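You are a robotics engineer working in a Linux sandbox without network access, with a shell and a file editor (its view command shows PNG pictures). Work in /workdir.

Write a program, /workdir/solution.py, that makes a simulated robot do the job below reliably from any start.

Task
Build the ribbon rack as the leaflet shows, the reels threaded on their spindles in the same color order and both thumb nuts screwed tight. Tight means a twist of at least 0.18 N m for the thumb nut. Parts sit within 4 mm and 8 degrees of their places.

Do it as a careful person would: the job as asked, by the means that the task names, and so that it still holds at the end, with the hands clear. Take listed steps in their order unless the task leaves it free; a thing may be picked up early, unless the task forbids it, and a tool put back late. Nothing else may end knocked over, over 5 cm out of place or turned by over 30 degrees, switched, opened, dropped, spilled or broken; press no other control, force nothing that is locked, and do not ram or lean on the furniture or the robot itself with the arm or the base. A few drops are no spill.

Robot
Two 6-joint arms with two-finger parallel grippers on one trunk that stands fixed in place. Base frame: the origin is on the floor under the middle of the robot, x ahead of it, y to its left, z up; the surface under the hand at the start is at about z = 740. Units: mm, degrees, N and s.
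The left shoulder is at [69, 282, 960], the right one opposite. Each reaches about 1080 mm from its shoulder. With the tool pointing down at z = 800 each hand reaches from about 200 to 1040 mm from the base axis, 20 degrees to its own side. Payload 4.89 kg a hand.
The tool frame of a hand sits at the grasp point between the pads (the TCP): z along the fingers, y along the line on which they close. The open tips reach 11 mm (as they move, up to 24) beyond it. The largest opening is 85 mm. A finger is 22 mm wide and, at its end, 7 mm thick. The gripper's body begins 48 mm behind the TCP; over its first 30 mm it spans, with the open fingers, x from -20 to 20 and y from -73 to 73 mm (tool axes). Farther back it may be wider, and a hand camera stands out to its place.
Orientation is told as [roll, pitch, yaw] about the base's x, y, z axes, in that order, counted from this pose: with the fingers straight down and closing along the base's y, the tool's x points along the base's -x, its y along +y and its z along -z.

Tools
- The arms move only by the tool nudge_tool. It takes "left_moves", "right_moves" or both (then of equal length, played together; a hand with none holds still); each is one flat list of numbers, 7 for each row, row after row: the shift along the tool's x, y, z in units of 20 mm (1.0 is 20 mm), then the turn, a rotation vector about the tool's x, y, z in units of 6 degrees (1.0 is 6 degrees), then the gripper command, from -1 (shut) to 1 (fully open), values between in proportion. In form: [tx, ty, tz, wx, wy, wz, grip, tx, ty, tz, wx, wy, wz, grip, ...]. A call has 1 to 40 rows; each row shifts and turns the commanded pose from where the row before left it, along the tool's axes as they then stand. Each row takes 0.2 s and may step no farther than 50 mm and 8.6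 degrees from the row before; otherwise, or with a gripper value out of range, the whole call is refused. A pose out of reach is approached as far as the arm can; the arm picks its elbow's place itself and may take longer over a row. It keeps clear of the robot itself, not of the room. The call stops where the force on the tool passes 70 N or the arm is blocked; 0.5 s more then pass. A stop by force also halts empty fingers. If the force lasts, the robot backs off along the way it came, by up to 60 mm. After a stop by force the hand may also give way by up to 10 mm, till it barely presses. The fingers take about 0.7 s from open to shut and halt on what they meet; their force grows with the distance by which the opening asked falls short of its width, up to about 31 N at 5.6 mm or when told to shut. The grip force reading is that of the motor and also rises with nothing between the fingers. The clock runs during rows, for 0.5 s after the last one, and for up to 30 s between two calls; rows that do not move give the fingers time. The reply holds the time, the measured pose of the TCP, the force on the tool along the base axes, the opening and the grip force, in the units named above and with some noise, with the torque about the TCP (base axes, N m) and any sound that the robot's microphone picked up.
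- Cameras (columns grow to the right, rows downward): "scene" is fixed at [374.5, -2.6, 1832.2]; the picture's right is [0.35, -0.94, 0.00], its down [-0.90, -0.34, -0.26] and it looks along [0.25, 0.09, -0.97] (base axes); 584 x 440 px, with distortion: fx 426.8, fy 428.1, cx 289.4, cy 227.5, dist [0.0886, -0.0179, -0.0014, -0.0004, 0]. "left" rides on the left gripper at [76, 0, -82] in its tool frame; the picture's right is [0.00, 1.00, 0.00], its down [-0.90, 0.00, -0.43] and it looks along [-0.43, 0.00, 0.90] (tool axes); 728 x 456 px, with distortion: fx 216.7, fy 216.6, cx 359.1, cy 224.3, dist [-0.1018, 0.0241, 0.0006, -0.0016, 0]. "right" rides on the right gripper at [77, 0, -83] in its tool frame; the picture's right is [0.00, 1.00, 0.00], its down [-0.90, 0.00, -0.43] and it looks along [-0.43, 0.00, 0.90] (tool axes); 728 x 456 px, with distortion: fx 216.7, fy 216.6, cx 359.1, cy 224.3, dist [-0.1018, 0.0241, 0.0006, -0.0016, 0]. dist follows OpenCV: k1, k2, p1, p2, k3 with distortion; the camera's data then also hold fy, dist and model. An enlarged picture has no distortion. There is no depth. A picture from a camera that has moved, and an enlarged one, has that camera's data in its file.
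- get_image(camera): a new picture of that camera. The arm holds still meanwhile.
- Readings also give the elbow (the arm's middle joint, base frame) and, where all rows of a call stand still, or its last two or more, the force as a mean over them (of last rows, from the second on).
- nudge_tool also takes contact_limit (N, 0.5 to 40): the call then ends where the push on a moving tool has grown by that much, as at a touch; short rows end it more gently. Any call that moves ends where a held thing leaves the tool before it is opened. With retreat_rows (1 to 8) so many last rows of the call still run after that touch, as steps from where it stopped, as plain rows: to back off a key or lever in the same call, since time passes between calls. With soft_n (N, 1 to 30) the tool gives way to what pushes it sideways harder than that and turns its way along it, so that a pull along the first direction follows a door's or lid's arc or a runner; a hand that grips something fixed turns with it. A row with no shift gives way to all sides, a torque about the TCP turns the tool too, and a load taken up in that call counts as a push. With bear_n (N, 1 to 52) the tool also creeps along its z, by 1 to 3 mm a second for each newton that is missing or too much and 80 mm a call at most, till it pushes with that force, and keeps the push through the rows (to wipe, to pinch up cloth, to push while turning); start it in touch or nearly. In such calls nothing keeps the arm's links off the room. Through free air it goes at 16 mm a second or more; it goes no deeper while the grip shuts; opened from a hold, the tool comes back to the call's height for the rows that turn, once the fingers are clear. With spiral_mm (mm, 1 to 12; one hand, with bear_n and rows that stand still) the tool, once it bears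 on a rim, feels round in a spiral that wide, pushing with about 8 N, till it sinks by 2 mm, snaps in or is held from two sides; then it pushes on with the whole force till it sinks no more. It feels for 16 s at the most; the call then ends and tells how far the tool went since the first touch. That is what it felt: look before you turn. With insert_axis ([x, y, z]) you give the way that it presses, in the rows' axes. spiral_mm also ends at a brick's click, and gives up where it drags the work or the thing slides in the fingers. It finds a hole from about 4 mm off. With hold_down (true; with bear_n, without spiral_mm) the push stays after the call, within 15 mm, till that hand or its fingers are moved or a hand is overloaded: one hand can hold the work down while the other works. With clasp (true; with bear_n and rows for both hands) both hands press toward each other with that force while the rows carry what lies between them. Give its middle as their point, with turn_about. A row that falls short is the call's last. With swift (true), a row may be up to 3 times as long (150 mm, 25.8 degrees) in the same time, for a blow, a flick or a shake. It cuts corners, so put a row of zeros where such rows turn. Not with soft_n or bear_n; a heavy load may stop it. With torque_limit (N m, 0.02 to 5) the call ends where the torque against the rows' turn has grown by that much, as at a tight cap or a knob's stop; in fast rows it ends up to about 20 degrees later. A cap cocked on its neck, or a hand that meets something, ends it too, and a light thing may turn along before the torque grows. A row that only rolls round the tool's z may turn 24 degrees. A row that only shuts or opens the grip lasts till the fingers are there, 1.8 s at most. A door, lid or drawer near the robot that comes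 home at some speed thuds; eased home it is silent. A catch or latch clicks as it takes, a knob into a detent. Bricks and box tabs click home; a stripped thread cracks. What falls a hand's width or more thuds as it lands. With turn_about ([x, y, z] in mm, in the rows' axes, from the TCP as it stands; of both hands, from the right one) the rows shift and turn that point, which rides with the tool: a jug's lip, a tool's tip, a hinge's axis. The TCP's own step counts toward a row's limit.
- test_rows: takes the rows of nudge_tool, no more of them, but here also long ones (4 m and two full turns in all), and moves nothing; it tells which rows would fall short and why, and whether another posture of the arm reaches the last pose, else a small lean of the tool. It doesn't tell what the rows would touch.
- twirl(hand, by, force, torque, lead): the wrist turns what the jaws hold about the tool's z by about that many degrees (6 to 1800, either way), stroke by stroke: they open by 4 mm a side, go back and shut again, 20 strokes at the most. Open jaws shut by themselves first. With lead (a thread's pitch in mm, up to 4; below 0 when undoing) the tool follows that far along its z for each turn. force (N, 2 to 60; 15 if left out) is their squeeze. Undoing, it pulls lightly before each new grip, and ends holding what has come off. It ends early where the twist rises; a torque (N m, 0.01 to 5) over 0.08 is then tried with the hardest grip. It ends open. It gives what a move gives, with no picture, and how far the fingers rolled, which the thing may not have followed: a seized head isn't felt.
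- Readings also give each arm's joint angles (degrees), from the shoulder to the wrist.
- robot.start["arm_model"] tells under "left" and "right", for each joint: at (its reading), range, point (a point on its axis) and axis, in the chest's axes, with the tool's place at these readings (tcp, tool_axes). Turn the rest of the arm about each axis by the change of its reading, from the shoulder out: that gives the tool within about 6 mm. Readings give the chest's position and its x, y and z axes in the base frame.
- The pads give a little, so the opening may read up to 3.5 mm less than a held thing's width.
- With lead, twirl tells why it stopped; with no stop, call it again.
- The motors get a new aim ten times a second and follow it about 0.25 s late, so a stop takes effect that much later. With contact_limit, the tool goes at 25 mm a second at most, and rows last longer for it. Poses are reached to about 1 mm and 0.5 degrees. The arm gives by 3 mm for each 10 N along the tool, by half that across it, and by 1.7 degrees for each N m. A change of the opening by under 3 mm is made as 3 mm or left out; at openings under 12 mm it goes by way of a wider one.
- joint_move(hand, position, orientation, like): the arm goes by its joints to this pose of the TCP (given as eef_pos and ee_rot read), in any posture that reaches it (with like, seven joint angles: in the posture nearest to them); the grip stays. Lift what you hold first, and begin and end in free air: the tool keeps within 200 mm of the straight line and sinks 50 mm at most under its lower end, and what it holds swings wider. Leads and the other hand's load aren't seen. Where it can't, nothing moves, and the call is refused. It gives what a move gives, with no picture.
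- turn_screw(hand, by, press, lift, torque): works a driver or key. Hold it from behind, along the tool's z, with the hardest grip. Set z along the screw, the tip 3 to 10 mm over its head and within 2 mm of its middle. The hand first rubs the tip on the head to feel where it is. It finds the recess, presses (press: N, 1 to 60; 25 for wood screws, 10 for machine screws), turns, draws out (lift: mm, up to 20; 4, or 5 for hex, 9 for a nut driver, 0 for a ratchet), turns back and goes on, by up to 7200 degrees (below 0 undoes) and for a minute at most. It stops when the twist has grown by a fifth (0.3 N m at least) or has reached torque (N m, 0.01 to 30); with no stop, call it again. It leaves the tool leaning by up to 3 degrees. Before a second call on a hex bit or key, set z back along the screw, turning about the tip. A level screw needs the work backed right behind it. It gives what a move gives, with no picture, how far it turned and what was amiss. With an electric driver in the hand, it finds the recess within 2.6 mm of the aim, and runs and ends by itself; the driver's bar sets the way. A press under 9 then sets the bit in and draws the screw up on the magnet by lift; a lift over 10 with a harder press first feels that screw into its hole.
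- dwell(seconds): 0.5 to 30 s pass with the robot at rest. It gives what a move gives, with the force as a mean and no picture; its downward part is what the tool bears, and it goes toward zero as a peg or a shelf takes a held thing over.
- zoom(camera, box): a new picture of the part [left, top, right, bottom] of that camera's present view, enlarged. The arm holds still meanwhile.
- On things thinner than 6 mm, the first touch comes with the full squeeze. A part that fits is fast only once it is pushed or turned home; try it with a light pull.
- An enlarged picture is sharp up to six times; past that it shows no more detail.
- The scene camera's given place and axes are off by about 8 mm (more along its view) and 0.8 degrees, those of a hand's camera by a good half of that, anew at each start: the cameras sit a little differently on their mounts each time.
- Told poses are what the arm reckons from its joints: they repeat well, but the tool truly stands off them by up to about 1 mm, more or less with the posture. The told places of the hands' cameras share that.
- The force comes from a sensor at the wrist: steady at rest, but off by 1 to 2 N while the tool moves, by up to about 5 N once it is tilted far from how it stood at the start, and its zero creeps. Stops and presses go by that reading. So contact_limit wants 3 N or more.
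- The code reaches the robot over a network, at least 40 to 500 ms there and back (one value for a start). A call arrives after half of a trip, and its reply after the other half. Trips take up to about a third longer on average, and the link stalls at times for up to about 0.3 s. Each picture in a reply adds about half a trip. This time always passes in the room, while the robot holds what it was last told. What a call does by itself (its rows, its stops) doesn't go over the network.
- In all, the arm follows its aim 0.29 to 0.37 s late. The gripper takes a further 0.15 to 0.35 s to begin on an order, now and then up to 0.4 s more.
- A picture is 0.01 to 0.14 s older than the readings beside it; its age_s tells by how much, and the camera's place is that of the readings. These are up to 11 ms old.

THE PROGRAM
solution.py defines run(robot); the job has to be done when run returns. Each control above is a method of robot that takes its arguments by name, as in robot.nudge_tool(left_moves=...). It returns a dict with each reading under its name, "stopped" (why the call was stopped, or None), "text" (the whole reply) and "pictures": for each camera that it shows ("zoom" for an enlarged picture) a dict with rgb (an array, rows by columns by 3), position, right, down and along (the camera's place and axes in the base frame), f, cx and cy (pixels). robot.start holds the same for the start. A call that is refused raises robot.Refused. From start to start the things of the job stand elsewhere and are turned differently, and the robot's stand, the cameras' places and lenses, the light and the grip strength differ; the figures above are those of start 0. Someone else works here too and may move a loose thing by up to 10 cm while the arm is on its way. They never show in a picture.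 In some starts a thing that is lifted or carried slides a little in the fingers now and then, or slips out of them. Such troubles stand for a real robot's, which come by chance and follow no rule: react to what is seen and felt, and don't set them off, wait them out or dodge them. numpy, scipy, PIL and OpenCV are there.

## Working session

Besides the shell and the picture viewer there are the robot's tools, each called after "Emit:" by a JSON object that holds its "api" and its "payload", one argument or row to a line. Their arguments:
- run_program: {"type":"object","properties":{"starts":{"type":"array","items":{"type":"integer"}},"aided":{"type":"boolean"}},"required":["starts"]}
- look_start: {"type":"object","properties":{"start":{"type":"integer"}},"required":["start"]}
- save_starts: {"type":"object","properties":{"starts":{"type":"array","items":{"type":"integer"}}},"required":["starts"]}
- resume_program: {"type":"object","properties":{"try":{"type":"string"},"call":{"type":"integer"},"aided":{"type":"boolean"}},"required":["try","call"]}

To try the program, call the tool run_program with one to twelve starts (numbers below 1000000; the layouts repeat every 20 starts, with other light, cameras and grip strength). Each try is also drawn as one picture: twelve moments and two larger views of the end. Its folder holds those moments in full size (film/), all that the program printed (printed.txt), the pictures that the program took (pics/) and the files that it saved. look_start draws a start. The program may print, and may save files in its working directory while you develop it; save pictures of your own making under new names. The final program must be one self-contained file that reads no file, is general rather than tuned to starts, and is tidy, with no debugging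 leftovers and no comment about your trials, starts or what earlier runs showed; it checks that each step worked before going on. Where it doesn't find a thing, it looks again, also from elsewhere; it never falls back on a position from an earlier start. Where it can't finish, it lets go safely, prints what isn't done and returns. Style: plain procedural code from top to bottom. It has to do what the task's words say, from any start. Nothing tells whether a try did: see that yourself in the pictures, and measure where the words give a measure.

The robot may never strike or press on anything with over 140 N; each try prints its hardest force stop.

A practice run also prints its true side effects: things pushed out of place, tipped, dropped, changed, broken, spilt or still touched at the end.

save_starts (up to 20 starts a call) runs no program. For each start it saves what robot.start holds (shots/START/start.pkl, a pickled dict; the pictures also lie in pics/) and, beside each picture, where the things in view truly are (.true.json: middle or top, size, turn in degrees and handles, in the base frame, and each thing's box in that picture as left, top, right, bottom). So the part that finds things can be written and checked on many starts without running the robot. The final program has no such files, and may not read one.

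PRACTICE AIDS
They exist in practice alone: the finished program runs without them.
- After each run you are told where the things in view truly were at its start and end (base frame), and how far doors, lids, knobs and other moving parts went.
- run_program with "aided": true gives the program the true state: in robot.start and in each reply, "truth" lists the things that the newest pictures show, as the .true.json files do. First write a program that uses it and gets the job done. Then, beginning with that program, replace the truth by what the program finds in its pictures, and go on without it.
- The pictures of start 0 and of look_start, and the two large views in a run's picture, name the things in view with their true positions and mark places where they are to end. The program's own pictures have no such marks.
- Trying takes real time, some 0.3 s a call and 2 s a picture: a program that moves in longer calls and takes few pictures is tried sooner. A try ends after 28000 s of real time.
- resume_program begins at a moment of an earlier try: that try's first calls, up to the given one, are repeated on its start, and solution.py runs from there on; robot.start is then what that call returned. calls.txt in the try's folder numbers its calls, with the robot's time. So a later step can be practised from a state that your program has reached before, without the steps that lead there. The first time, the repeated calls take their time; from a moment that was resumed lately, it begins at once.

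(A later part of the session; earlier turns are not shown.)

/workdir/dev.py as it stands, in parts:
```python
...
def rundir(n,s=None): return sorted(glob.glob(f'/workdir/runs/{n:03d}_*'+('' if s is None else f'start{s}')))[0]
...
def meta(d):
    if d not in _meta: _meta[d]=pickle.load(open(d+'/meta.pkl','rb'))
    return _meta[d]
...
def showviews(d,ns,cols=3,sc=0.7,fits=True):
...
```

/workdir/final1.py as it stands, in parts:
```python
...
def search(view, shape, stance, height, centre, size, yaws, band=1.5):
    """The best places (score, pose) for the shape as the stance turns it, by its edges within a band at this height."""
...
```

```bash
cd /workdir; for s in 415 416; do echo "#### $s"; grep -nE "=== step|SETBACK|LAG" runs/058_start$s/log.txt | head -40 | cut -c1-200; done
```

```text
#### 415
1:[0 0s] === step 0 prepare ()
11:[40 114s] === step 1 fit_side ('right',)
26:[65 166s] === step 2 fit_side ('left',)
43:[89 225s] LAG left 10.0 [696.5  120.9  816.1   -0.52  -0.56  -0.04] [696.5  120.9  816.1   -0.58  -0.72   3.3 ]
46:[95 234s] === step 3 fit_spindle ('back',)
66:[141 322s] LAG right 2.8 [ 554.4  -219.26  804.95   -2.15   15.     15.  ] [ 554.1  -219.4   802.2    -2.26   15.08   14.75]
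71:[147 331s] LAG right 2.5 [510.56 -12.72 887.3   39.18 -67.91  50.75] [510.3  -12.6  884.8   39.04 -67.65  51.05]
79:[162 355s] LAG right 3.2 [521.18   4.33 888.49  39.02 -67.78  50.72] [520.2    4.7  885.5   38.98 -67.63  50.64]
82:[166 370s] LAG left 3.5 [ 575.29  395.12  896.49    0.26   -0.41 -119.32] [ 578.7   395.9   897.      0.39   -0.19 -119.7 ]
99:[203 437s] SETBACK the reel slipped out of the right hand
110:[226 492s] LAG left 2.6 [574.63 100.21 895.92   0.38   0.19  60.21] [577.   101.1  895.5    0.84   0.    60.1 ]
118:[241 516s] LAG left 2.8 [576.18  99.3  896.41   0.29   0.33  59.83] [578.4  100.9  896.1    0.9   -0.09  59.6 ]
124:[249 538s] LAG left 2.5 [674.83 117.09 951.83   0.    -0.    90.08] [676.9  118.5  951.9    0.63  -0.63  89.9 ]
125:[250 539s] LAG left 2.5 [674.83 117.09 951.83   0.    -0.    90.08] [676.9  118.5  951.9    0.63  -0.63  89.8 ]
136:[267 572s] === step 4 fit_spindle ('front',)
161:[321 671s] LAG right 2.8 [517.6   -0.63 942.65  46.12 -81.65  45.76] [515.    -0.6  941.7   45.79 -81.84  46.1 ]
207:[416 858s] === step 5 fit_keeper ('right',)
224:[448 914s] === step 6 fit_keeper ('left',)
239:[476 966s] === step 7 fit_nut ('right',)
258:[512 1176s] === step 8 fit_nut ('left',)
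259:[513 1180s] LAG left 2.9 [430.   390.   988.01   0.    -0.     0.  ] [427.9 388.  987.5  -0.1   0.1   0.2]
260:[514 1182s] LAG left 2.8 [430.   390.   988.01   0.    -0.     0.  ] [428.1 388.  987.5  -0.    0.1   0.2]
277:[542 1236s] LAG right 71.1 [691.4  117.7  871.7    2.41   0.49 160.4 ] [691.4  117.7  871.7    2.05   0.29 136.7 ]
278:[542 1236s] SETBACK the nut slipped out of the right hand
280:[549 1248s] SETBACK the left nut is not on the stud
285:[569 1284s] LAG left 2.5 [760.07 -37.6  951.02   0.    -0.     6.99] [760.6  -35.2  951.5    0.59   0.23   6.5 ]
286:[572 1286s] SETBACK the base cannot be made out
288:[590 1313s] SETBACK the base cannot be made out
297:[619 1398s] SETBACK the fingers met something on the way to the nut
299:[629 1437s] LAG right 2.8 [664.04 -52.45 896.14 -26.92  -3.04  14.39] [666.3  -53.1  894.7  -26.8   -3.06  14.11]
300:[630 1439s] LAG right 2.7 [664.04 -52.45 896.14 -26.92  -3.04  14.39] [666.3  -53.2  894.8  -26.8   -3.06  14.11]
322:[686 1646s] SETBACK the fingers met something on the way to the nut
323:[691 1658s] LAG right 3.4 [723.6  -99.53 923.47  15.08 -14.99  17.22] [721.1  -97.4  922.8   14.88 -14.72  17.18]
324:[692 1660s] LAG right 3.1 [723.6  -99.53 923.47  15.08 -14.99  17.22] [721.2  -97.6  923.    14.89 -14.82  17.19]
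347:[762 1966s] LAG right 2.7 [1009.26    9.84  878.93   -4.69  -60.62    4.86] [1010.     11.3   881.1    -4.51  -60.79    4.8 ]
348:[763 1967s] LAG right 2.6 [1009.26    9.84  878.93   -4.69  -60.62    4.86] [1010.     11.2   881.     -4.44  -60.69    4.87]
349:[765 1968s] SETBACK the right hand cannot look at [1115.   -1.  755.]
353:[776 1994s] SETBACK the fingers met something on the way to the nut
378:[859 2360s] SETBACK the left hand cannot look at [1109.  147.  753.]
381:[866 2384s] LAG right 2.6 [ 430.   -390.    988.01    0.     -0.      0.  ] [ 428.8 -388.3  986.4   -0.2   -0.1   -0. ]
#### 416
1:[0 0s] === step 0 prepare ()
11:[40 125s] === step 1 fit_side ('right',)
30:[70 190s] === step 2 fit_side ('left',)
47:[94 255s] LAG left 5.2 [645.    67.9  815.2   -0.73  -0.46  -0.03] [645.    67.9  815.2   -0.79  -0.41   1.7 ]
49:[96 259s] LAG left 3.0 [644.56  68.72 875.19  -0.79  -0.41   1.7 ] [643.9   69.7  874.    -0.79  -0.42   2.7 ]
50:[97 262s] LAG left 3.0 [707.72 119.26 908.64  -0.02   5.     0.57] [706.1  121.3  907.1   -0.07   5.3    1.5 ]
51:[98 263s] LAG left 3.0 [707.72 119.26 908.64  -0.02   5.     0.57] [706.   121.2  907.1   -0.07   5.2    1.5 ]
54:[104 271s] === step 3 fit_spindle ('back',)
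115:[239 548s] LAG left 2.9 [621.96  64.76 951.2    0.    -0.    92.09] [622.5   67.6  951.1    0.32  -0.15  92.  ]
116:[240 550s] LAG left 3.0 [621.96  64.76 951.2    0.    -0.    92.09] [622.5   67.7  951.1    0.32  -0.15  92.  ]
126:[255 582s] === step 4 fit_spindle ('front',)
145:[298 671s] LAG right 2.9 [ 795.28 -286.18  793.32    0.12   25.17   -0.27] [ 796.5  -283.6   792.7     0.14   25.2    -0.22]
147:[299 673s] SETBACK the fingers met something on the way to the reel
157:[319 708s] LAG right 2.6 [468.1  -51.1  887.13  37.48 -68.46  49.64] [466.   -52.3  888.    37.63 -68.31  49.99]
161:[328 727s] LAG right 2.6 [ 507.42 -151.33  916.39   39.04  -67.63   50.88] [ 505.4  -152.7   917.2    39.31  -67.6    50.93]
165:[333 735s] LAG right 2.8 [469.79 -46.05 887.13  39.07 -68.02  50.8 ] [467.6  -47.4  888.2   39.15 -67.98  51.19]
168:[337 750s] LAG right 2.6 [ 717.86 -372.63  886.14  -26.9     4.56  -14.9 ] [ 720.   -371.4   885.2   -26.72    4.44  -14.61]
169:[338 752s] LAG right 2.7 [ 717.86 -372.63  886.14  -26.9     4.56  -14.9 ] [ 720.   -371.3   885.3   -26.72    4.44  -14.61]
206:[414 913s] === step 5 fit_keeper ('right',)
208:[415 917s] LAG left 2.7 [537.58 316.32 883.21   0.7  -19.99   3.65] [539.9  317.1  884.3    0.64 -19.99   3.09]
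209:[416 919s] LAG left 2.7 [537.58 316.32 883.21   0.7  -19.99   3.65] [540.   317.   884.3    0.64 -19.99   3.09]
225:[448 979s] === step 6 fit_keeper ('left',)
240:[476 1037s] === step 7 fit_nut ('right',)
260:[514 1263s] === step 8 fit_nut ('left',)
275:[538 1307s] SETBACK the nut does not sink onto the stud
277:[554 1337s] SETBACK the base cannot be made out
281:[563 1363s] SETBACK the left nut is not on the stud
292:[588 1423s] LAG left 2.5 [651.04 723.1  884.89 -11.02  26.28  37.49] [649.2  721.8  886.   -10.66  26.28  37.7 ]
302:[607 1470s] LAG left 3.1 [558.57 642.76 885.48   8.43 -18.58  38.42] [557.2  640.9  887.5    8.27 -18.38  38.6 ]
303:[608 1472s] LAG left 3.1 [558.57 642.76 885.48   8.43 -18.58  38.42] [557.2  640.9  887.5    8.24 -18.28  38.6 ]
322:[643 1569s] LAG right 3.2 [640.06 231.16 975.09   9.34   2.5    0.82] [642.1  230.9  977.5    9.27   2.78   0.78]
323:[644 1570s] LAG right 3.2 [640.06 231.16 975.09   9.34   2.5    0.82] [642.2  230.8  977.5    9.27   2.78   0.78]
325:[647 1585s] LAG right 2.6 [ 430.   -390.    987.45    0.     -0.      0.  ] [ 428.9 -389.1  985.3    0.2    0.     0.1]
326:[648 1587s] LAG right 2.5 [ 430.   -390.    987.45    0.     -0.      0.  ] [ 429.  -389.1  985.3    0.1    0.     0.1]
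329:[654 1609s] LAG left 2.8 [669.69 868.34 972.14   0.    10.     0.  ] [670.2  867.6  974.8    0.29  10.     0.07]
330:[655 1610s] LAG left 3.1 [669.69 868.34 972.14   0.    10.     0.  ] [670.3  867.4  975.     0.29  10.     0.07]
333:[660 1626s] LAG right 2.8 [551.23 255.05 973.86   3.36   7.85   0.29] [553.5  254.2  975.2    3.47   7.71   0.06]
334:[661 1628s] LAG right 2.7 [551.23 255.05 973.86   3.36   7.85   0.29] [553.5  254.3  975.2    3.47   7.71   0.06]
341:[676 1694s] LAG left 3.2 [930.91 381.06 884.11  26.36  -2.5   13.82] [928.7  378.8  883.5   26.4   -2.76  13.56]
342:[677 1696s] LAG left 3.1 [930.91 381.06 884.11  26.36  -2.5   13.82] [928.7  378.9  883.7   26.29  -2.79  13.46]
```

```bash
cd /workdir; sed -n 239,290p runs/058_start415/log.txt | cut -c1-420; echo; sed -n 240,283p runs/058_start416/log.txt | cut -c1-420
```

```text
[476 966s] === step 7 fit_nut ('right',)
[480 971s] examine left nut@496,191,762 t0 0.78 -> ('nut@496,191,762 t0 0.96', 1.0)
[480 971s] choose_grip 24 [ -0.     0.    15.09  -0.    -0.   -15.  ] room 8
[484 979s]   call nudge_tool left {'contact_limit': 6} [495.8, 191.2, 777.0] F [0.2, 1.0, 1.4] M [-0.11, 0.02, 0.03] gap 34.8 | 
[486 982s] pick left nut@496,191,762 t0 0.86 [496.34 191.08 761.7   -0.02   0.01   0.  ] gap 26.0 share 0.91
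[488 987s] find_base [685.45  50.31 770.31   0.     0.     3.02] 0.92
[492 992s] sight_part stud [-0.02 -0.15  0.02  0.02  0.   -0.  ] 0.92
[495 996s] measure_held left nut [  0.61  -0.49 -14.75  -0.12   0.12  -0.01] 0.99
[495 996s] line_up left err [-0.58  0.13  0.33] [-0.02 -0.42  0.36]
[495 996s] line_up
[496 999s]   call nudge_tool left {'contact_limit': 3} [701.7, -17.1, 868.1] F [0.7, 0.7, 1.9] M [-0.08, 0.09, 0.01] gap 26.0 | stopped in row 9 (left hand): touch; the commanded pose now lies on the row's line, as far along as the tool got
[496 999s] lower high 0.03
[497 1003s]   call nudge_tool left {'bear_n': 3} [702.7, -18.3, 866.8] F [1.8, 1.4, 1.2] M [-0.15, 0.12, -0.14] gap 25.5 | 
[498 1003s] measure_held left nut [  1.68   0.62 -14.28   0.21   0.06  -0.02] 0.93
[499 1011s]   call nudge_tool left {'bear_n': 3} [703.4, -17.1, 866.1] F [1.1, 0.9, 2.0] M [-0.15, 0.08, 0.03] gap 25.5 | 
[502 1077s]   call twirl left {'hand': 'left', 'by': 1800, 'torque': 0.25, 'lead': 1.0} [701.9, -17.4, 862.2] F [-0.4, 0.8, 0.7] M [-0.08, -0.06, 0.0] gap 38.5 | fingers rolled: 920.0 / strokes: 6
[504 1141s]   call twirl left {'hand': 'left', 'by': 1800, 'torque': 0.25, 'lead': 1.0} [702.7, -17.3, 864.2] F [0.2, 0.0, 0.6] M [0.03, 0.03, 0.01] gap 38.5 | fingers rolled: 900.0 / strokes: 6
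[506 1167s]   call twirl left {'hand': 'left', 'by': 1800, 'torque': 0.25, 'lead': 1.0} [702.4, -17.6, 864.6] F [0.1, 0.2, 1.7] M [-0.01, 0.02, 0.0] gap 38.5 | fingers rolled: 82.0 / strokes: 3 / stopped: the twist at the wrist rose to the torque asked for
[512 1176s] sight_part nut [-0.66  0.24  0.47 -0.13  0.36 -0.  ] 0.94
[512 1176s] === step 8 fit_nut ('left',)
[513 1180s] LAG left 2.9 [430.   390.   988.01   0.    -0.     0.  ] [427.9 388.  987.5  -0.1   0.1   0.2]
[514 1182s] LAG left 2.8 [430.   390.   988.01   0.    -0.     0.  ] [428.1 388.  987.5  -0.    0.1   0.2]
[519 1189s] examine right nut@670,-188,761 t0 0.77 -> ('nut@670,-186,762 t0 0.97', 1.0)
[519 1189s] choose_grip 24 [-0.   -0.   15.09  0.   -0.   15.  ] room 8
[523 1197s]   call nudge_tool right {'contact_limit': 6} [670.5, -185.9, 777.7] F [-0.1, -0.8, 0.0] M [0.1, -0.02, 0.02] gap 35.6 | 
[525 1200s] pick right nut@670,-186,762 t0 0.87 [ 670.49 -185.98  762.1    -0.03    0.05    0.  ] gap 25.3 share 0.88
[527 1205s] find_base [685.19  50.94 769.74   0.     0.     2.4 ] 0.94
[531 1209s] sight_part stud [-0.18  0.63  0.02 -0.08  0.   -0.  ] 0.93
[535 1215s] measure_held right nut [ -1.73   0.43 -17.26  -0.4    1.6   -0.01] 0.94
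[537 1218s] measure_held right nut [ -1.5    0.29 -17.27  -0.47   1.58  -0.01] 0.96
[539 1220s] measure_held right nut [ -1.62  -0.08 -17.05  -0.45   1.59   0.01] 0.99
[539 1220s] line_up right err [ 0.59 -0.52 -0.05] [-0.15 -0.23  0.01]
[539 1220s] line_up
[540 1222s]   call nudge_tool right {'contact_limit': 3} [697.3, 121.5, 876.4] F [-0.2, -0.5, 0.8] M [0.05, -0.03, 0.01] gap 25.3 | stopped in row 4 (right hand): touch; the commanded pose now lies on the row's line, as far along as the tool got
[540 1222s] lower high 6.55
[541 1232s]   call nudge_tool right {'bear_n': 4, 'spiral_mm': 2.5, 'insert_axis': [0.029666244085110878, -0.003489115040326565, 0.9995537704586572]} [692.8, 117.6, 873.1] F [1.2, -0.7, 1.9] M [0.03, 0.07, 0.01] gap 25.3 | the right tool went since the first touch: [-4.5, -3.8, -3.3] / stopped in row 2 (right hand): it sank and bears again, or is held from two sides
[541 1232s] feel_round 3.3
[542 1236s]   call nudge_tool right {'bear_n': 3} [691.4, 117.7, 871.7] F [0.8, -1.4, -0.2] M [0.03, -0.05, 0.0] gap 0.0 | stopped in row 16 (right hand): the held thing left the tool
[542 1236s] LAG right 71.1 [691.4  117.7  871.7    2.41   0.49 160.4 ] [691.4  117.7  871.7    2.05   0.29 136.7 ]
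[542 1236s] SETBACK the nut slipped out of the right hand
[549 1248s] sight_part nut [ 1.36 -7.14  0.63 -0.75 -0.26 -0.  ] 0.48
[549 1248s] SETBACK the left nut is not on the stud
[556 1261s] examine left nut@692,117,762 t0 1.00 -> ('nut@677,129,853 t3 0.75', 0.88)
[556 1261s] choose_grip 24 [-0.   -0.   15.09  0.   -0.   75.  ] room 8
[560 1270s]   call nudge_tool left {'contact_limit': 6} [675.9, 128.5, 868.2] F [-0.7, 0.9, 1.4] M [-0.12, -0.08, 0.0] gap 35.2 | 
[562 1274s] pick left nut@677,129,853 t3 0.65 [676.74 129.05 852.76   1.23   3.16 -90.41] gap 26.0 share 0.9
[569 1284s] LAG left 2.5 [760.07 -37.6  951.02   0.    -0.     6.99] [760.6  -35.2  951.5    0.59   0.23   6.5 ]
[572 1286s] SETBACK the base cannot be made out
[577 1295s] measure_held left nut [ -2.44   0.28 -14.39   0.14  -2.48  -0.04] 0.62
[590 1313s] SETBACK the base cannot be made out
[593 1322s]   call nudge_tool left {'contact_limit': 5} [565.5, 67.2, 865.2] F [0.7, 1.0, -1.2] M [-0.14, 0.06, 0.01] gap 25.5 | stopped in row 8 (left hand): touch; the commanded pose now lies on the row's line, as far along as the tool got
[595 1326s] put_down left

[476 1037s] === step 7 fit_nut ('right',)
[480 1043s] examine left nut@496,86,762 t0 0.83 -> ('nut@496,86,762 t0 0.96', 1.0)
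[480 1043s] choose_grip 24 [ -0.     0.    15.09  -0.    -0.   -30.  ] room 8
[484 1052s]   call nudge_tool left {'contact_limit': 6} [495.5, 85.5, 776.8] F [0.9, 0.7, 0.9] M [-0.14, 0.13, 0.01] gap 34.9 | 
[486 1056s] pick left nut@496,86,762 t0 0.86 [495.55  85.74 761.6    0.04   0.02   0.  ] gap 26.0 share 0.98
[488 1060s] find_base [634.36  -2.66 769.61   0.     0.     2.09] 0.96
[492 1066s] sight_part stud [-0.56 -0.42  0.01  0.08 -0.    0.  ] 0.96
[495 1071s] measure_held left nut [ -0.43   0.62 -14.91  -0.23   0.06   0.02] 1.0
[497 1074s] measure_held left nut [ -0.35   0.68 -15.    -0.31   0.07   0.03] 0.99
[497 1074s] line_up left err [ 0.22 -0.23  0.29] [ 0.15  0.11 -0.16]
[497 1074s] line_up
[498 1077s]   call nudge_tool left {'contact_limit': 3} [650.3, -72.5, 867.7] F [0.5, 1.2, 0.8] M [-0.13, 0.09, 0.05] gap 26.0 | stopped in row 10 (left hand): touch; the commanded pose now lies on the row's line, as far along as the tool got
[498 1077s] lower high 0.09
[499 1081s]   call nudge_tool left {'bear_n': 3} [649.9, -71.2, 865.3] F [-2.4, 0.4, 0.6] M [-0.04, 0.14, -0.09] gap 25.7 | 
[500 1081s] measure_held left nut [ -1.76   0.11 -11.78  -0.1    0.39   0.04] 1.0
[501 1090s]   call nudge_tool left {'bear_n': 3} [649.2, -71.7, 864.6] F [-3.0, 1.4, 3.0] M [-0.15, 0.19, 0.02] gap 25.7 | 
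[504 1158s]   call twirl left {'hand': 'left', 'by': 1800, 'torque': 0.25, 'lead': 1.0} [649.9, -71.3, 862.3] F [0.4, 0.8, -0.4] M [-0.15, 0.04, 0.02] gap 38.8 | fingers rolled: 920.0 / strokes: 6
[506 1225s]   call twirl left {'hand': 'left', 'by': 1800, 'torque': 0.25, 'lead': 1.0} [649.0, -71.6, 862.5] F [0.3, 1.0, -0.3] M [-0.18, 0.04, 0.0] gap 38.8 | fingers rolled: 900.0 / strokes: 6
[508 1254s]   call twirl left {'hand': 'left', 'by': 1800, 'torque': 0.25, 'lead': 1.0} [649.7, -71.9, 863.8] F [-0.3, 1.0, 0.0] M [-0.17, -0.04, 0.0] gap 38.8 | fingers rolled: 102.0 / strokes: 3 / stopped: the twist at the wrist rose to the torque asked for
[514 1263s] sight_part nut [-0.23  0.29  1.14  1.2  -0.97 -0.  ] 0.98
[514 1263s] === step 8 fit_nut ('left',)
[518 1269s] examine left nut@440,83,761 t0 0.74 -> ('nut@438,85,762 t0 0.96', 1.0)
[518 1269s] choose_grip 24 [ -0.     0.    15.09  -0.    -0.   -30.  ] room 8
[522 1277s]   call nudge_tool left {'contact_limit': 6} [439.2, 84.2, 777.5] F [0.3, 0.7, 0.6] M [-0.11, 0.04, 0.03] gap 35.5 | 
[524 1281s] pick left nut@438,85,762 t0 0.86 [438.31  84.63 761.8    0.02   0.03   0.  ] gap 26.0 share 0.98
[526 1286s] find_base [634.58  -2.75 769.5    0.     0.     2.09] 0.98
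[530 1292s] sight_part stud [ 1.65  0.37  0.02 -0.05  0.01  0.  ] 0.95
[533 1297s] measure_held left nut [ -0.82   0.67 -15.41   0.08   0.01   0.01] 0.98
[535 1299s] measure_held left nut [ -0.76   0.63 -15.4    0.1   -0.07   0.01] 0.98
[535 1299s] line_up left err [0.06 0.19 0.48] [-0.1   0.05  0.01]
[535 1299s] line_up
[536 1302s]   call nudge_tool left {'contact_limit': 3} [647.3, 66.4, 868.2] F [-0.4, 1.3, 0.0] M [-0.25, 0.01, 0.02] gap 26.0 | stopped in row 9 (left hand): touch; the commanded pose now lies on the row's line, as far along as the tool got
[536 1302s] lower high 0.28
[537 1307s]   call nudge_tool left {'bear_n': 3} [647.1, 67.6, 866.3] F [-4.3, 1.2, 3.2] M [-0.22, 0.11, -0.05] gap 25.7 | 
[538 1307s] measure_held left nut [ -4.45   0.13 -11.23   0.21  -1.23   0.05] 1.0
[538 1307s] SETBACK the nut does not sink onto the stud
[544 1319s] measure_held left nut [ -5.29   0.63 -10.7    0.13  -7.16   0.01] 0.89
[554 1337s] SETBACK the base cannot be made out
[557 1353s]   call nudge_tool left {'contact_limit': 5} [574.8, 663.9, 770.0] F [0.7, 1.1, 0.9] M [-0.16, 0.06, 0.02] gap 25.2 | stopped in row 31 (left hand): touch; the commanded pose now lies on the row's line, as far along as the tool got
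[559 1356s] put_down left
[563 1363s] sight_part nut [-0.  0.  0.  0.  0.  0.] 0.0
[563 1363s] SETBACK the left nut is not on the stud
[569 1372s] examine left nut@569,659,761 t0 1.00 -> None
[573 1380s] examine left nut@577,665,753 t90 0.82 -> ('nut@570,658,753 t90 0.84', 0.89)
```

```bash
cd /workdir; python3 - <<'EOF'
from dev import *
a,b=rundir(58,415),rundir(58,416)
showviews(a,[(a,539),(a,547),(a,549),(a,554),(a,556),(a,564),(b,535),(b,538),(b,544)] if 0 else [(a,x[1]) for x in meta(a) if x[0]=='view' and 538<x[1]<566][:6]+[(b,x[1]) for x in meta(b) if x[0]=='view' and 534<x[1]<552][:6],cols=3,sc=0.66,fits=False)
EOF
python3 - <<'EOF'
import glob,re,numpy as np
for f in sorted(glob.glob('/workdir/runs/0[345]*/log.txt')):
    L=open(f).read().split('\n')
    for i,l in enumerate(L):
        if "{'contact_limit': 3}" in l:
            j=i+1; seq=[]
            while j<len(L) and 'twirl' not in L[j] and '=== step' not in L[j] and j<i+9: seq.append(L[j]); j+=1
            t=' '.join(seq)
            h=float(re.search(r'lower high (\S+)',t).group(1)) if 'lower high' in t else None
            if h is None or h>2.5 or 'SETBACK' in t:
                F=re.search(r'F (\[.*?\])',l).group(1); row=re.search(r'row (\d+)',l)
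                went=re.search(r'first touch: (\[.*?\])',t); why=re.search(r'row 2 \(\w+ hand\): (.{20})',t); mh=re.search(r'measure_held \w+ nut \[(.*?)\]',t); sb=re.search(r'SETBACK (.{30})',t)
                print(f.split('/')[3],'h',h,'row',row and row.group(1),F,'went',went and went.group(1),why and why.group(1),mh and np.array(mh.group(1).split(),float)[:3],sb and sb.group(1))
EOF
grep -h "{'contact_limit': 3}" runs/0[345]*/log.txt | wc -l
```

```text
033_start209 h 5.98 row 5 [-0.5, -0.4, -0.6] went None None None None
038_start205 h -2.05 row None [0.9, -0.7, -0.1] went None None [ -1.59   1.23 -13.95] the nut does not sink onto the
038_start205 h 0.35 row 9 [0.4, -0.9, 0.4] went None None None the nut does not sink onto the
038_start205 h -2.18 row None [0.7, -0.3, -0.2] went None None None the nut does not sink onto the
039_start231 h 4.44 row 7 [0.3, -0.3, 0.7] went None None None None
040_start222 h 4.44 row 6 [-1.9, 0.9, 1.1] went None None None None
040_start239 h 3.84 row 7 [0.1, 0.0, 0.5] went None None [ -0.54   0.79 -14.33] the nut does not sink onto the
040_start239 h 4.36 row 6 [0.1, -0.2, -0.5] went None None None None
040_start239 h 6.85 row 5 [-1.4, 0.8, 0.0] went None None None None
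040_start245 h 3.73 row 7 [-0.4, 0.4, -0.9] went None None None None
040_start247 h 3.9 row 6 [-0.6, -0.5, 1.0] went None None None None
043_start242 h 3.73 row 7 [0.0, -0.1, -0.4] went [-1.9, -0.2, -1.3] None None None
043_start253 h 3.49 row 8 [-0.1, -0.1, -0.8] went [-1.5, -0.4, -0.6] None None None
043_start259 h 6.39 row 4 [-0.1, -0.3, 0.4] went [-2.1, 1.4, -5.0] None None None
043_start259 h 0.49 row 8 [0.1, -0.2, -0.5] went None None [ -0.34   0.41 -10.9 ] the nut does not sink onto the
043_start259 h 0.44 row 10 [-0.1, -0.4, -0.2] went None None None the nut does not sink onto the
043_start259 h 0.6 row 8 [-0.2, 0.2, -0.3] went None None [-2.7  -0.04 -9.44] the nut does not sink onto the
043_start265 h 0.14 row 10 [-0.4, -0.5, -0.2] went None None [  1.53  -0.53 -11.36] the nut does not sink onto the
045_start275 h 3.73 row 7 [-0.5, 0.0, 0.5] went [-1.5, 0.7, -0.1] None [ -4.61  -0.43 -11.52] None
046_start281 h 3.98 row 6 [-1.5, 0.5, -0.6] went [-1.4, 0.8, -0.5] None [ -2.38  -0.11 -11.17] None
046_start290 h 6.59 row 5 [-0.2, -0.6, 0.1] went [0.2, 0.2, -3.8] it sank and bears ag [ -0.79  -0.83 -15.61] None
046_start294 h 3.37 row 8 [-0.4, 0.5, 0.2] went [-1.6, 1.0, -1.3] None [ -0.66  -0.28 -10.93] None
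047_start302 h 3.79 row 8 [-0.5, -0.5, 0.7] went [-0.7, -2.6, -3.2] it sank and bears ag [ -1.06   0.82 -12.32] None
047_start303 h 3.94 row 7 [-0.3, 0.5, 0.4] went [-2.2, 0.4, 0.0] it sank and bears ag [ -3.58   0.75 -11.08] None
047_start322 h 5.02 row 6 [-0.4, -0.3, 0.8] went [-2.7, -3.8, -4.0] it sank and bears ag [  0.97  -0.33 -13.91] None
047_start328 h 4.02 row 7 [-1.0, -0.1, 0.5] went [-2.1, -2.9, -3.5] it sank and bears ag [ -0.07  -0.61 -10.73] None
048_start104 h 6.18 row 4 [-0.2, -0.1, -0.7] went [-3.7, -2.0, -3.9] it sank and bears ag [ -0.84  -0.22 -14.92] None
048_start106 h 3.16 row 7 [-0.2, -0.8, 1.8] went [-0.9, 0.9, -1.0] None [ -0.91   0.02 -11.38] None
048_start115 h 4.95 row 6 [0.6, -0.3, 0.5] went [-3.1, -3.0, -4.3] it sank and bears ag [  0.54  -0.32 -14.55] None
058_start414 h 6.43 row 5 [-0.4, -0.4, 0.5] went [-2.3, -1.2, -3.7] it sank and bears ag [ -3.7    0.6  -13.68] None
058_start414 h 2.83 row 8 [-0.7, 0.0, -2.6] went [-2.0, -2.7, 0.6] it sank and bears ag [ -1.83   0.23 -10.7 ] None
058_start415 h 6.55 row 4 [-0.2, -0.5, 0.8] went [-4.5, -3.8, -3.3] it sank and bears ag None the nut slipped out of the rig
058_start416 h 0.28 row 9 [-0.4, 1.3, 0.0] went None None [ -4.45   0.13 -11.23] the nut does not sink onto the
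058_start418 h 7.03 row 4 [0.5, 0.4, 0.5] went [-2.3, -3.0, -3.8] it sank and bears ag [  1.9   -0.37 -16.35] None
058_start422 h 3.64 row 8 [0.1, 0.6, -0.5] went [-1.7, 1.9, -0.5] None [ -7.25   0.62 -14.25] None
058_start423 h 4.07 row 7 [-0.5, 1.4, 0.4] went [-2.0, -0.4, -0.7] it sank and bears ag [ -1.91   1.11 -10.4 ] None
058_start424 h 6.18 row 5 [0.6, -1.0, 1.2] went [-2.6, -2.6, -3.9] it sank and bears ag [  0.08   0.88 -14.53] None
169
```

View /workdir/v/m.png

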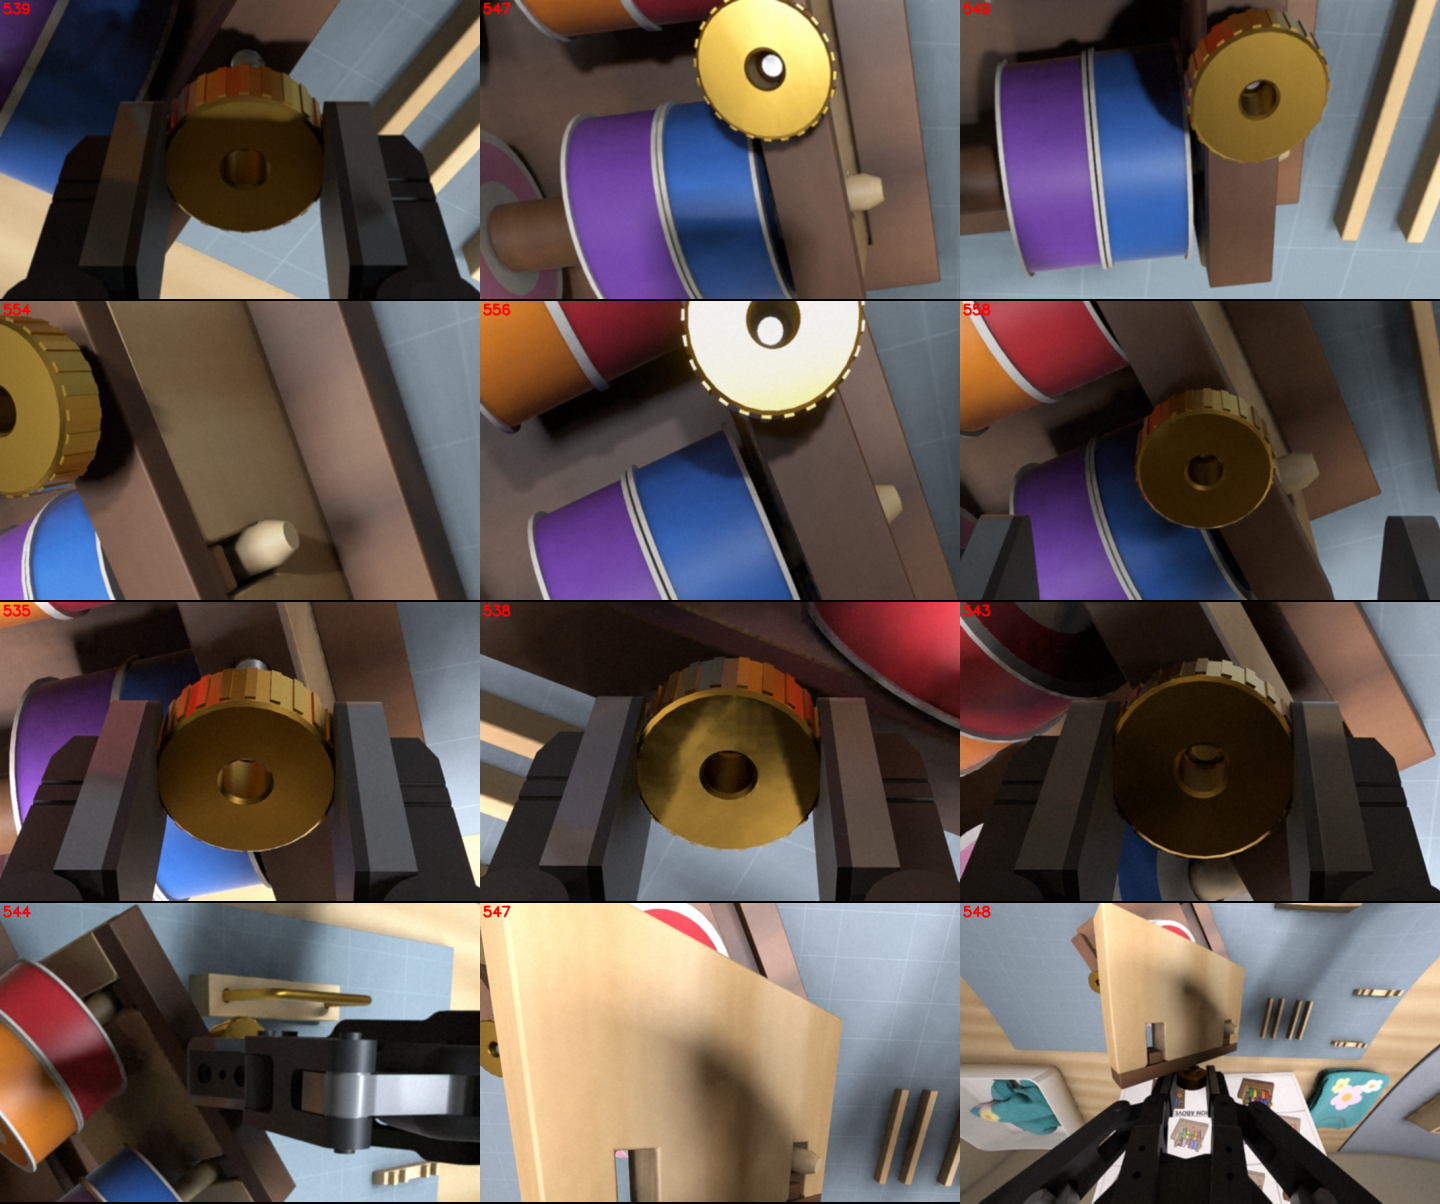

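```bash
cd /workdir; cat > nutlog.py <<'EOF'
import glob,re,numpy as np,sys
rows=[]
for f in sorted(glob.glob('/workdir/runs/04[5-8]*/log.txt')+glob.glob('/workdir/runs/05*/log.txt')):
    L=open(f).read().split('\n')
    for i,l in enumerate(L):
        if "{'contact_limit': 3}" in l:
            pos=lambda l:np.array(re.search(r"\} \[(.*?)\] F",l).group(1).split(','),float)
            mh=lambda l:np.array(re.search(r'measure_held \w+ nut \[(.*?)\]',l).group(1).split(),float)
            pre=[x for x in L[i-8:i] if 'measure_held' in x and ' nut ' in x][-1]
            base=[x for x in L[:i] if 'find_base' in x][-1]; bz=float(re.search(r'find_base \[(.*?)\]',base).group(1).split()[2])+77
            j=i+1; seq=[]
            while j<len(L) and 'twirl' not in L[j] and '=== step' not in L[j] and 'SETBACK' not in L[j]: seq.append(L[j]); j+=1
            h=float(re.search(r'lower high (\S+)',' '.join(seq)).group(1))
            rolls=[x for x in seq if "{'bear_n': 3}" in x]; post=[x for x in seq if 'measure_held' in x]
            tw=[]
            while j<len(L) and '=== step' not in L[j]:
                m=re.search(r'fingers rolled: ([\d.]+)',L[j]); j+=1
                if m: tw.append(float(m.group(1)))
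            if not post or len(rolls)<2: continue
            p0,p1,p2=pos(l),pos(rolls[0]),pos(rolls[1]); a,b=mh(pre),mh(post[0])
            rows.append((h,p0[2]+a[2]-bz,p1[2]-p0[2],p1[2]+b[2]-bz,b[0]-a[0],b[2]-a[2],p2[2]-p1[2],sum(tw),a[0],f.split('/')[3]))
rows.sort()
print('h, z0, dz_roll, z_after, creepx, creepz, dz_cw, twirl, x0')
for r in rows: print(' '.join(f'{x:6.1f}' for x in r[:-1]),r[-1])
EOF
python3 nutlog.py | awk 'NR==1||NR%2==0||$1>2'; grep -h "spiral_mm': 2.5" runs/04[5-8]*/log.txt runs/058*/log.txt | sed 's/.*gap//' | cut -c1-200 | head -8
```

```text
h, z0, dz_roll, z_after, creepx, creepz, dz_cw, twirl, x0
  -0.6    9.4   -6.0    6.7   -1.4    3.4   -0.2 1920.0    0.4 047_start311
  -0.4    5.6   -2.3    6.6   -0.2    3.3   -0.8 1922.0    1.1 048_start112
  -0.3    5.7   -3.3    6.2   -0.7    3.8   -0.9 1951.0   -0.5 048_start101
  -0.3    5.7   -2.2    7.1   -0.4    3.5   -0.4 1912.0    0.3 046_start297
  -0.2    5.8   -3.9    7.1   -0.3    5.2   -1.0 2067.0    0.6 046_start291
  -0.2    5.8   -2.6    4.3    1.9    1.1   -0.8 1922.0   -1.1 045_start268
  -0.1    5.9   -3.6    6.7   -0.6    4.4   -1.1 1923.0   -0.7 045_start269
  -0.1    5.9   -2.0    4.2    0.9    0.3   -0.9 1922.0   -0.6 047_start319
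  -0.0    6.0   -2.1    5.7   -0.2    1.8   -0.9 1924.0   -0.1 047_start305
   0.0    6.0   -2.9    6.6    0.4    3.5   -1.0 1902.0   -0.2 047_start330
   0.0    6.0   -4.0    5.9   -0.1    3.9   -0.9 2021.0    0.4 046_start296
   0.0    6.0   -2.8    6.7   -1.1    3.4   -0.8 1923.0    0.2 045_start269
   0.1    6.1   -3.2    6.9   -3.8    4.1    0.8 1927.0    0.5 048_start106
   0.1    6.1   -2.4    6.9   -1.4    3.2   -0.7 1922.0   -0.3 058_start416
   0.1    6.1   -2.8    6.9   -0.3    3.6   -0.8 1921.0    0.2 046_start290
   0.1    6.1   -4.9    6.3    0.1    5.1   -1.0 1924.0    0.2 045_start273
   0.1    6.1   -2.8    6.6   -1.9    3.3   -1.0 1951.0   -0.1 047_start316
   0.2    6.2   -4.0    6.0    0.4    3.9   -0.7 2067.0   -0.2 046_start296
   0.2    6.2   -2.8    6.9   -0.9    3.4   -1.1 1926.0   -0.0 048_start109
   0.2    6.2   -3.0    7.4   -0.8    4.2   -0.7 1923.0    0.2 048_start115
   0.2    6.2   -1.7    7.1    0.9    2.5   -0.7 1922.0    0.1 045_start263
   0.3    6.3   -2.9    7.9   -1.4    4.5   -1.0 1909.0   -0.2 046_start298
   0.3    6.3   -3.2    6.6   -0.1    3.5   -0.5 1923.0   -0.1 046_start280
   0.4    6.4   -4.0    7.0   -1.4    4.7   -1.1 1923.0   -0.1 058_start419
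   0.4    6.4   -2.4    8.3   -3.1    4.3   -0.7 1903.0   -0.0 058_start413
   0.4    6.4   -2.7    7.6   -1.4    3.9   -0.5 1922.0   -0.3 058_start422
   0.4    6.4   -3.2    7.6   -0.8    4.4   -0.7 1975.0   -0.6 058_start423
   0.5    6.4   -3.7    6.5    0.1    3.7   -1.0 1926.0    0.3 046_start294
   0.5    6.5   -2.4    6.5   -1.2    2.5   -0.7 1929.0    0.6 047_start305
   0.5    6.5   -2.9    7.5   -0.2    3.9   -0.9 1952.0   -0.6 047_start333
   0.5    6.5   -2.4    7.1    0.4    3.0   -0.7 1925.0   -0.9 048_start339
   0.6    6.6   -3.6    7.0   -1.2    4.0   -0.4 1928.0   -0.7 046_start292
   0.6    6.6   -2.7    7.2   -0.5    3.3   -0.9 1923.0    0.7 046_start285
   0.6    6.6   -2.1    7.7    0.3    3.1   -0.5 1924.0   -0.2 058_start424
   0.7    6.7   -2.4    5.2    1.1    0.9   -0.6 1923.0   -1.4 047_start302
   0.7    6.8   -2.3    5.9    0.4    1.4   -0.7 1907.0    0.9 047_start314
   0.8    6.7   -2.6    7.2   -0.2    3.1   -1.0 1923.0    0.3 045_start264
   0.8    6.8   -2.5    4.7    0.5    0.4   -0.9 1922.0   -0.2 047_start319
   0.8    6.7   -4.2    6.9   -1.1    4.3   -0.6 1902.0   -1.0 046_start282
   0.8    6.9   -3.3    5.9   -0.7    2.3   -1.0 1921.0   -0.8 047_start316
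   0.9    6.9   -3.3    7.5    0.1    3.9   -0.7 1924.0   -0.4 058_start421
   1.0    7.0   -4.6    6.7   -0.1    4.3   -0.9 1923.0    0.3 045_start273
   1.2    7.3   -2.5    5.5    1.6    0.8   -0.7 1903.0   -1.1 046_start298
   1.4    7.4   -2.8    7.6   -0.9    3.0   -0.8 1908.0   -0.5 047_start303
   2.4    8.3   -3.6    7.3    0.1    2.6   -0.6 1922.0    0.5 045_start263
   2.4    8.5   -4.9    7.1   -0.8    3.5   -1.1 1902.0   -0.7 046_start281
   2.8    8.8   -5.5    7.1   -1.3    3.8    0.1 1922.0   -0.6 058_start414
   3.2    9.2   -5.5    7.1   -1.0    3.5   -0.7 1903.0    0.1 048_start106
   3.4    9.4   -7.3    6.4   -0.6    4.3   -1.1 1925.0   -0.0 046_start294
   3.6    9.6   -5.9    7.3   -4.9    3.6   -0.6 1922.0   -2.3 058_start422
   3.7    9.7   -6.1    6.7   -4.3    3.1   -1.1 1924.0   -0.3 045_start275
   3.8    9.8   -5.9    7.1   -0.7    3.2   -0.9 1923.0   -0.3 047_start302
   3.9   10.0   -6.6    7.1   -3.1    3.8   -0.5 1926.0   -0.5 047_start303
   4.0   10.0   -7.3    5.8   -1.9    3.1   -1.4 1926.0   -0.5 046_start281
   4.0   10.0   -6.9    7.2   -0.4    4.1   -0.6 1899.0    0.4 047_start328
   4.1   10.1   -8.0    6.7   -2.0    4.6   -1.2 1992.0    0.1 058_start423
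   5.0   11.0   -7.5    4.1    0.9    0.6   -0.5 1923.0   -0.3 048_start115
   5.0   11.0   -7.5    4.8    0.9    1.3    0.0 1923.0    0.1 047_start322
   6.2   12.2   -6.2    6.6    1.4    0.6    0.1 1924.0   -1.4 058_start424
   6.2   12.7   -7.4    5.9   -0.3    0.6   -1.1 1924.0   -0.6 048_start104
   6.4   12.4   -6.9    7.3   -2.6    1.8    0.8 1922.0   -1.1 058_start414
   6.6   12.6   -7.4    6.0    0.4    0.8   -0.6 1922.0   -1.2 046_start290
   7.0   13.0   -5.4    8.2    3.0    0.6   -1.0 1924.0   -1.1 058_start418
 25.3 | the right tool went since the first touch: [-1.5, 0.7, -0.1]
 25.2 | the right tool went since the first touch: [-1.4, 0.8, -0.5]
 25.1 | the right tool went since the first touch: [0.2, 0.2, -3.8] / stopped in row 2 (right hand): it sank and bears again, or is held from two sides
 25.2 | the right tool went since the first touch: [-1.6, 1.0, -1.3]
 25.2 | the right tool went since the first touch: [-0.7, -2.6, -3.2] / stopped in row 2 (right hand): it sank and bears again, or is held from two sides
 25.2 | the right tool went since the first touch: [-2.2, 0.4, 0.0] / stopped in row 2 (right hand): it sank and bears again, or is held from two sides
 25.2 | the right tool went since the first touch: [-2.7, -3.8, -4.0] / stopped in row 2 (right hand): it sank and bears again, or is held from two sides
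 25.7 | the right tool went since the first touch: [-2.1, -2.9, -3.5] / stopped in row 2 (right hand): it sank and bears again, or is held from two sides
```

```bash
cd /workdir; for d in 040_start239 043_start259 043_start265; do echo "### $d"; sed -n '/=== step 7/,/=== step 9/p' runs/$d/log.txt | grep -vE "LAG|choose_grip|line_up|examine|survey" | cut -c1-250 | grep -B5 -A6 "does not sink" | head -40; done
```

```text
### 040_start239
[473 1140s] measure_held right nut [ -0.28   0.55 -14.92  -0.09   0.21   0.04] 0.93
[475 1143s] measure_held right nut [ -0.43   0.36 -15.05  -0.01   0.22   0.03] 0.95
[476 1146s]   call nudge_tool right {'contact_limit': 3} [600.3, -120.1, 873.0] F [0.1, 0.0, 0.5] M [-0.01, -0.01, 0.0] gap 25.6 | stopped in row 7 (right hand): touch; the commanded pose now lies on the row's line, as far along as the tool got
[476 1146s] lower high 3.84
[477 1151s]   call nudge_tool right {'bear_n': 3} [600.2, -119.8, 872.9] F [0.1, 0.0, 3.0] M [0.06, 0.01, 0.0] gap 25.6 | 
[477 1151s] SETBACK the nut does not sink onto the stud
[483 1166s] measure_held right nut [ -0.54   0.79 -14.33   0.03   1.18   0.08] 0.97
[486 1174s] find_base [586.57 -50.43 770.92   0.     0.     0.4 ] 0.93
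[490 1181s] sight_part stud [-1.19 -0.17  0.04 -0.02 -0.   -0.  ] 0.95
[493 1186s] measure_held right nut [ -0.85   0.62 -13.87   0.09   1.22   0.01] 0.94
[494 1190s]   call nudge_tool right {'contact_limit': 3} [600.2, -119.5, 872.2] F [0.1, -0.2, -0.5] M [0.04, 0.0, 0.0] gap 25.6 | stopped in row 6 (right hand): touch; the commanded pose now lies on the row's line, as far along as the tool got
[494 1190s] lower high 4.36
### 043_start259
[513 1268s] measure_held right nut [ -0.2    0.53 -14.62  -0.07   0.09  -0.04] 0.97
[515 1271s] measure_held right nut [ -0.1    0.12 -14.85  -0.07   0.12  -0.05] 0.96
[516 1274s]   call nudge_tool right {'contact_limit': 3} [597.4, 18.6, 868.3] F [0.1, -0.2, -0.5] M [0.05, -0.03, 0.02] gap 25.1 | stopped in row 8 (right hand): touch; the commanded pose now lies on the row's line, as far along as the tool got
[516 1274s] lower high 0.49
[517 1278s]   call nudge_tool right {'bear_n': 3} [597.1, 18.7, 863.7] F [-0.9, 0.2, -0.5] M [0.05, -0.06, -0.33] gap 25.7 | 
[517 1278s] SETBACK the nut does not sink onto the stud
[523 1291s] measure_held right nut [ -0.34   0.41 -10.9   -0.11  -3.11   0.02] 0.99
[526 1299s] find_base [583.57 -49.36 769.95   0.     0.    -0.64] 0.99
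[530 1305s] sight_part stud [-0.54  0.09  0.01  0.02 -0.    0.  ] 0.83
[533 1310s] measure_held right nut [ -0.28   0.82 -10.63  -0.11  -3.18   0.02] 1.0
[534 1314s]   call nudge_tool right {'contact_limit': 3} [598.7, 19.8, 864.0] F [-0.1, -0.4, -0.2] M [-0.02, 0.02, -0.03] gap 25.1 | stopped in row 10 (right hand): touch; the commanded pose now lies on the row's line, as far along as the tool got
[534 1314s] lower high 0.44
[535 1318s]   call nudge_tool right {'bear_n': 3} [596.9, 20.4, 859.3] F [0.1, -0.7, 2.0] M [-0.07, 0.07, -0.18] gap 25.7 | 
[535 1318s] SETBACK the nut does not sink onto the stud
[539 1335s]   call nudge_tool right {'contact_limit': 5} [455.2, -239.0, 772.3] F [0.9, 0.6, 0.2] M [-0.07, 0.01, 0.01] gap 25.7 | stopped in row 31 (right hand): touch; the commanded pose now lies on the row's line, as far along as the tool got
[541 1338s] put_down right
[549 1353s]   call nudge_tool right {'contact_limit': 6} [454.3, -237.5, 776.4] F [-0.2, 0.0, -0.5] M [0.03, -0.03, 0.01] gap 35.6 | 
[551 1357s] pick right nut@454,-238,762 t0 0.85 [ 454.17 -238.    761.72   -0.03   -0.      0.  ] gap 26.1 share 0.9
[553 1362s] find_base [583.41 -49.19 769.88   0.     0.    -0.61] 0.96
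[557 1367s] sight_part stud [ 0.24 -0.17  0.02  0.04  0.    0.  ] 0.93
[560 1373s] measure_held right nut [  0.06   0.61 -14.27   0.01   0.19   0.02] 0.96
[562 1376s] measure_held right nut [ -0.23   0.59 -14.3    0.06   0.21   0.03] 0.96
[563 1379s]   call nudge_tool right {'contact_limit': 3} [597.8, 19.0, 867.8] F [-0.2, 0.2, -0.3] M [0.0, -0.05, -0.01] gap 26.1 | stopped in row 8 (right hand): touch; the commanded pose now lies on the row's line, as far along as the tool got
[563 1379s] lower high 0.6
[564 1383s]   call nudge_tool right {'bear_n': 3} [598.0, 19.7, 863.0] F [-0.5, -0.1, 2.3] M [-0.09, -0.02, -0.13] gap 26.1 | 
[564 1383s] SETBACK the nut does not sink onto the stud
[572 1400s] measure_held right nut [ -2.7   -0.04  -9.44   0.05 -16.04   0.05] 0.95
[580 1415s] find_base [ 520.56 -104.3   769.9     0.      0.     28.5 ] 0.77
[586 1424s] sight_part stud [0. 0. 0. 0. 0. 0.] 0.0
[586 1424s] SETBACK the left side is not seen in its place
[589 1437s]   call nudge_tool right {'contact_limit': 5} [396.4, -295.1, 775.2] F [0.7, 0.2, 0.6] M [-0.01, -0.01, 0.02] gap 25.1 | stopped in row 29 (right hand): touch; the commanded pose now lies on the row's line, as far along as the tool got
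[590 1439s]   call nudge_tool right {} [396.3, -295.1, 775.2] F [0.3, 0.4, 0.1] M [-0.03, 0.05, 0.04] gap 35.3 | heard: thud
### 043_start265
[440 914s] sight_part stud [0.66 0.01 0.01 0.   0.   0.  ] 0.96
[444 920s] measure_held left nut [  0.4    0.1  -15.16   0.01  -0.04  -0.01] 0.96
[445 923s]   call nudge_tool left {'contact_limit': 3} [748.3, -118.8, 868.1] F [-0.4, -0.5, -0.2] M [0.06, -0.03, 0.02] gap 26.1 | stopped in row 10 (left hand): touch; the commanded pose now lies on the row's line, as far along as the tool got
[445 923s] lower high 0.14
[446 928s]   call nudge_tool left {'bear_n': 3} [749.3, -119.5, 863.3] F [-1.5, 0.2, 0.2] M [0.17, 0.02, 0.0] gap 25.5 | 
[446 928s] SETBACK the nut does not sink onto the stud
[452 940s] measure_held left nut [  1.53  -0.53 -11.36  -0.09   0.52  -0.05] 0.99
[460 956s] SETBACK the left hand did not get there: it presses on something
[465 971s]   call nudge_tool left {'contact_limit': 5} [582.2, 284.6, 777.0] F [-0.4, -0.8, -2.0] M [0.13, -0.06, 0.02] gap 24.9 | stopped in row 29 (left hand): touch; the commanded pose now lies on the row's line, as far along as the tool got
[467 975s] put_down left
[483 1009s]   call nudge_tool right {'contact_limit': 6} [512.7, 183.0, 768.4] F [1.3, 1.1, -2.4] M [-0.16, -0.04, -0.1] gap 34.8 | 
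[485 1013s] pick right nut@523,183,756 t38 0.80 [522.67 182.91 756.05  29.85 -30.09 -86.38] gap 25.5 share 0.95
```

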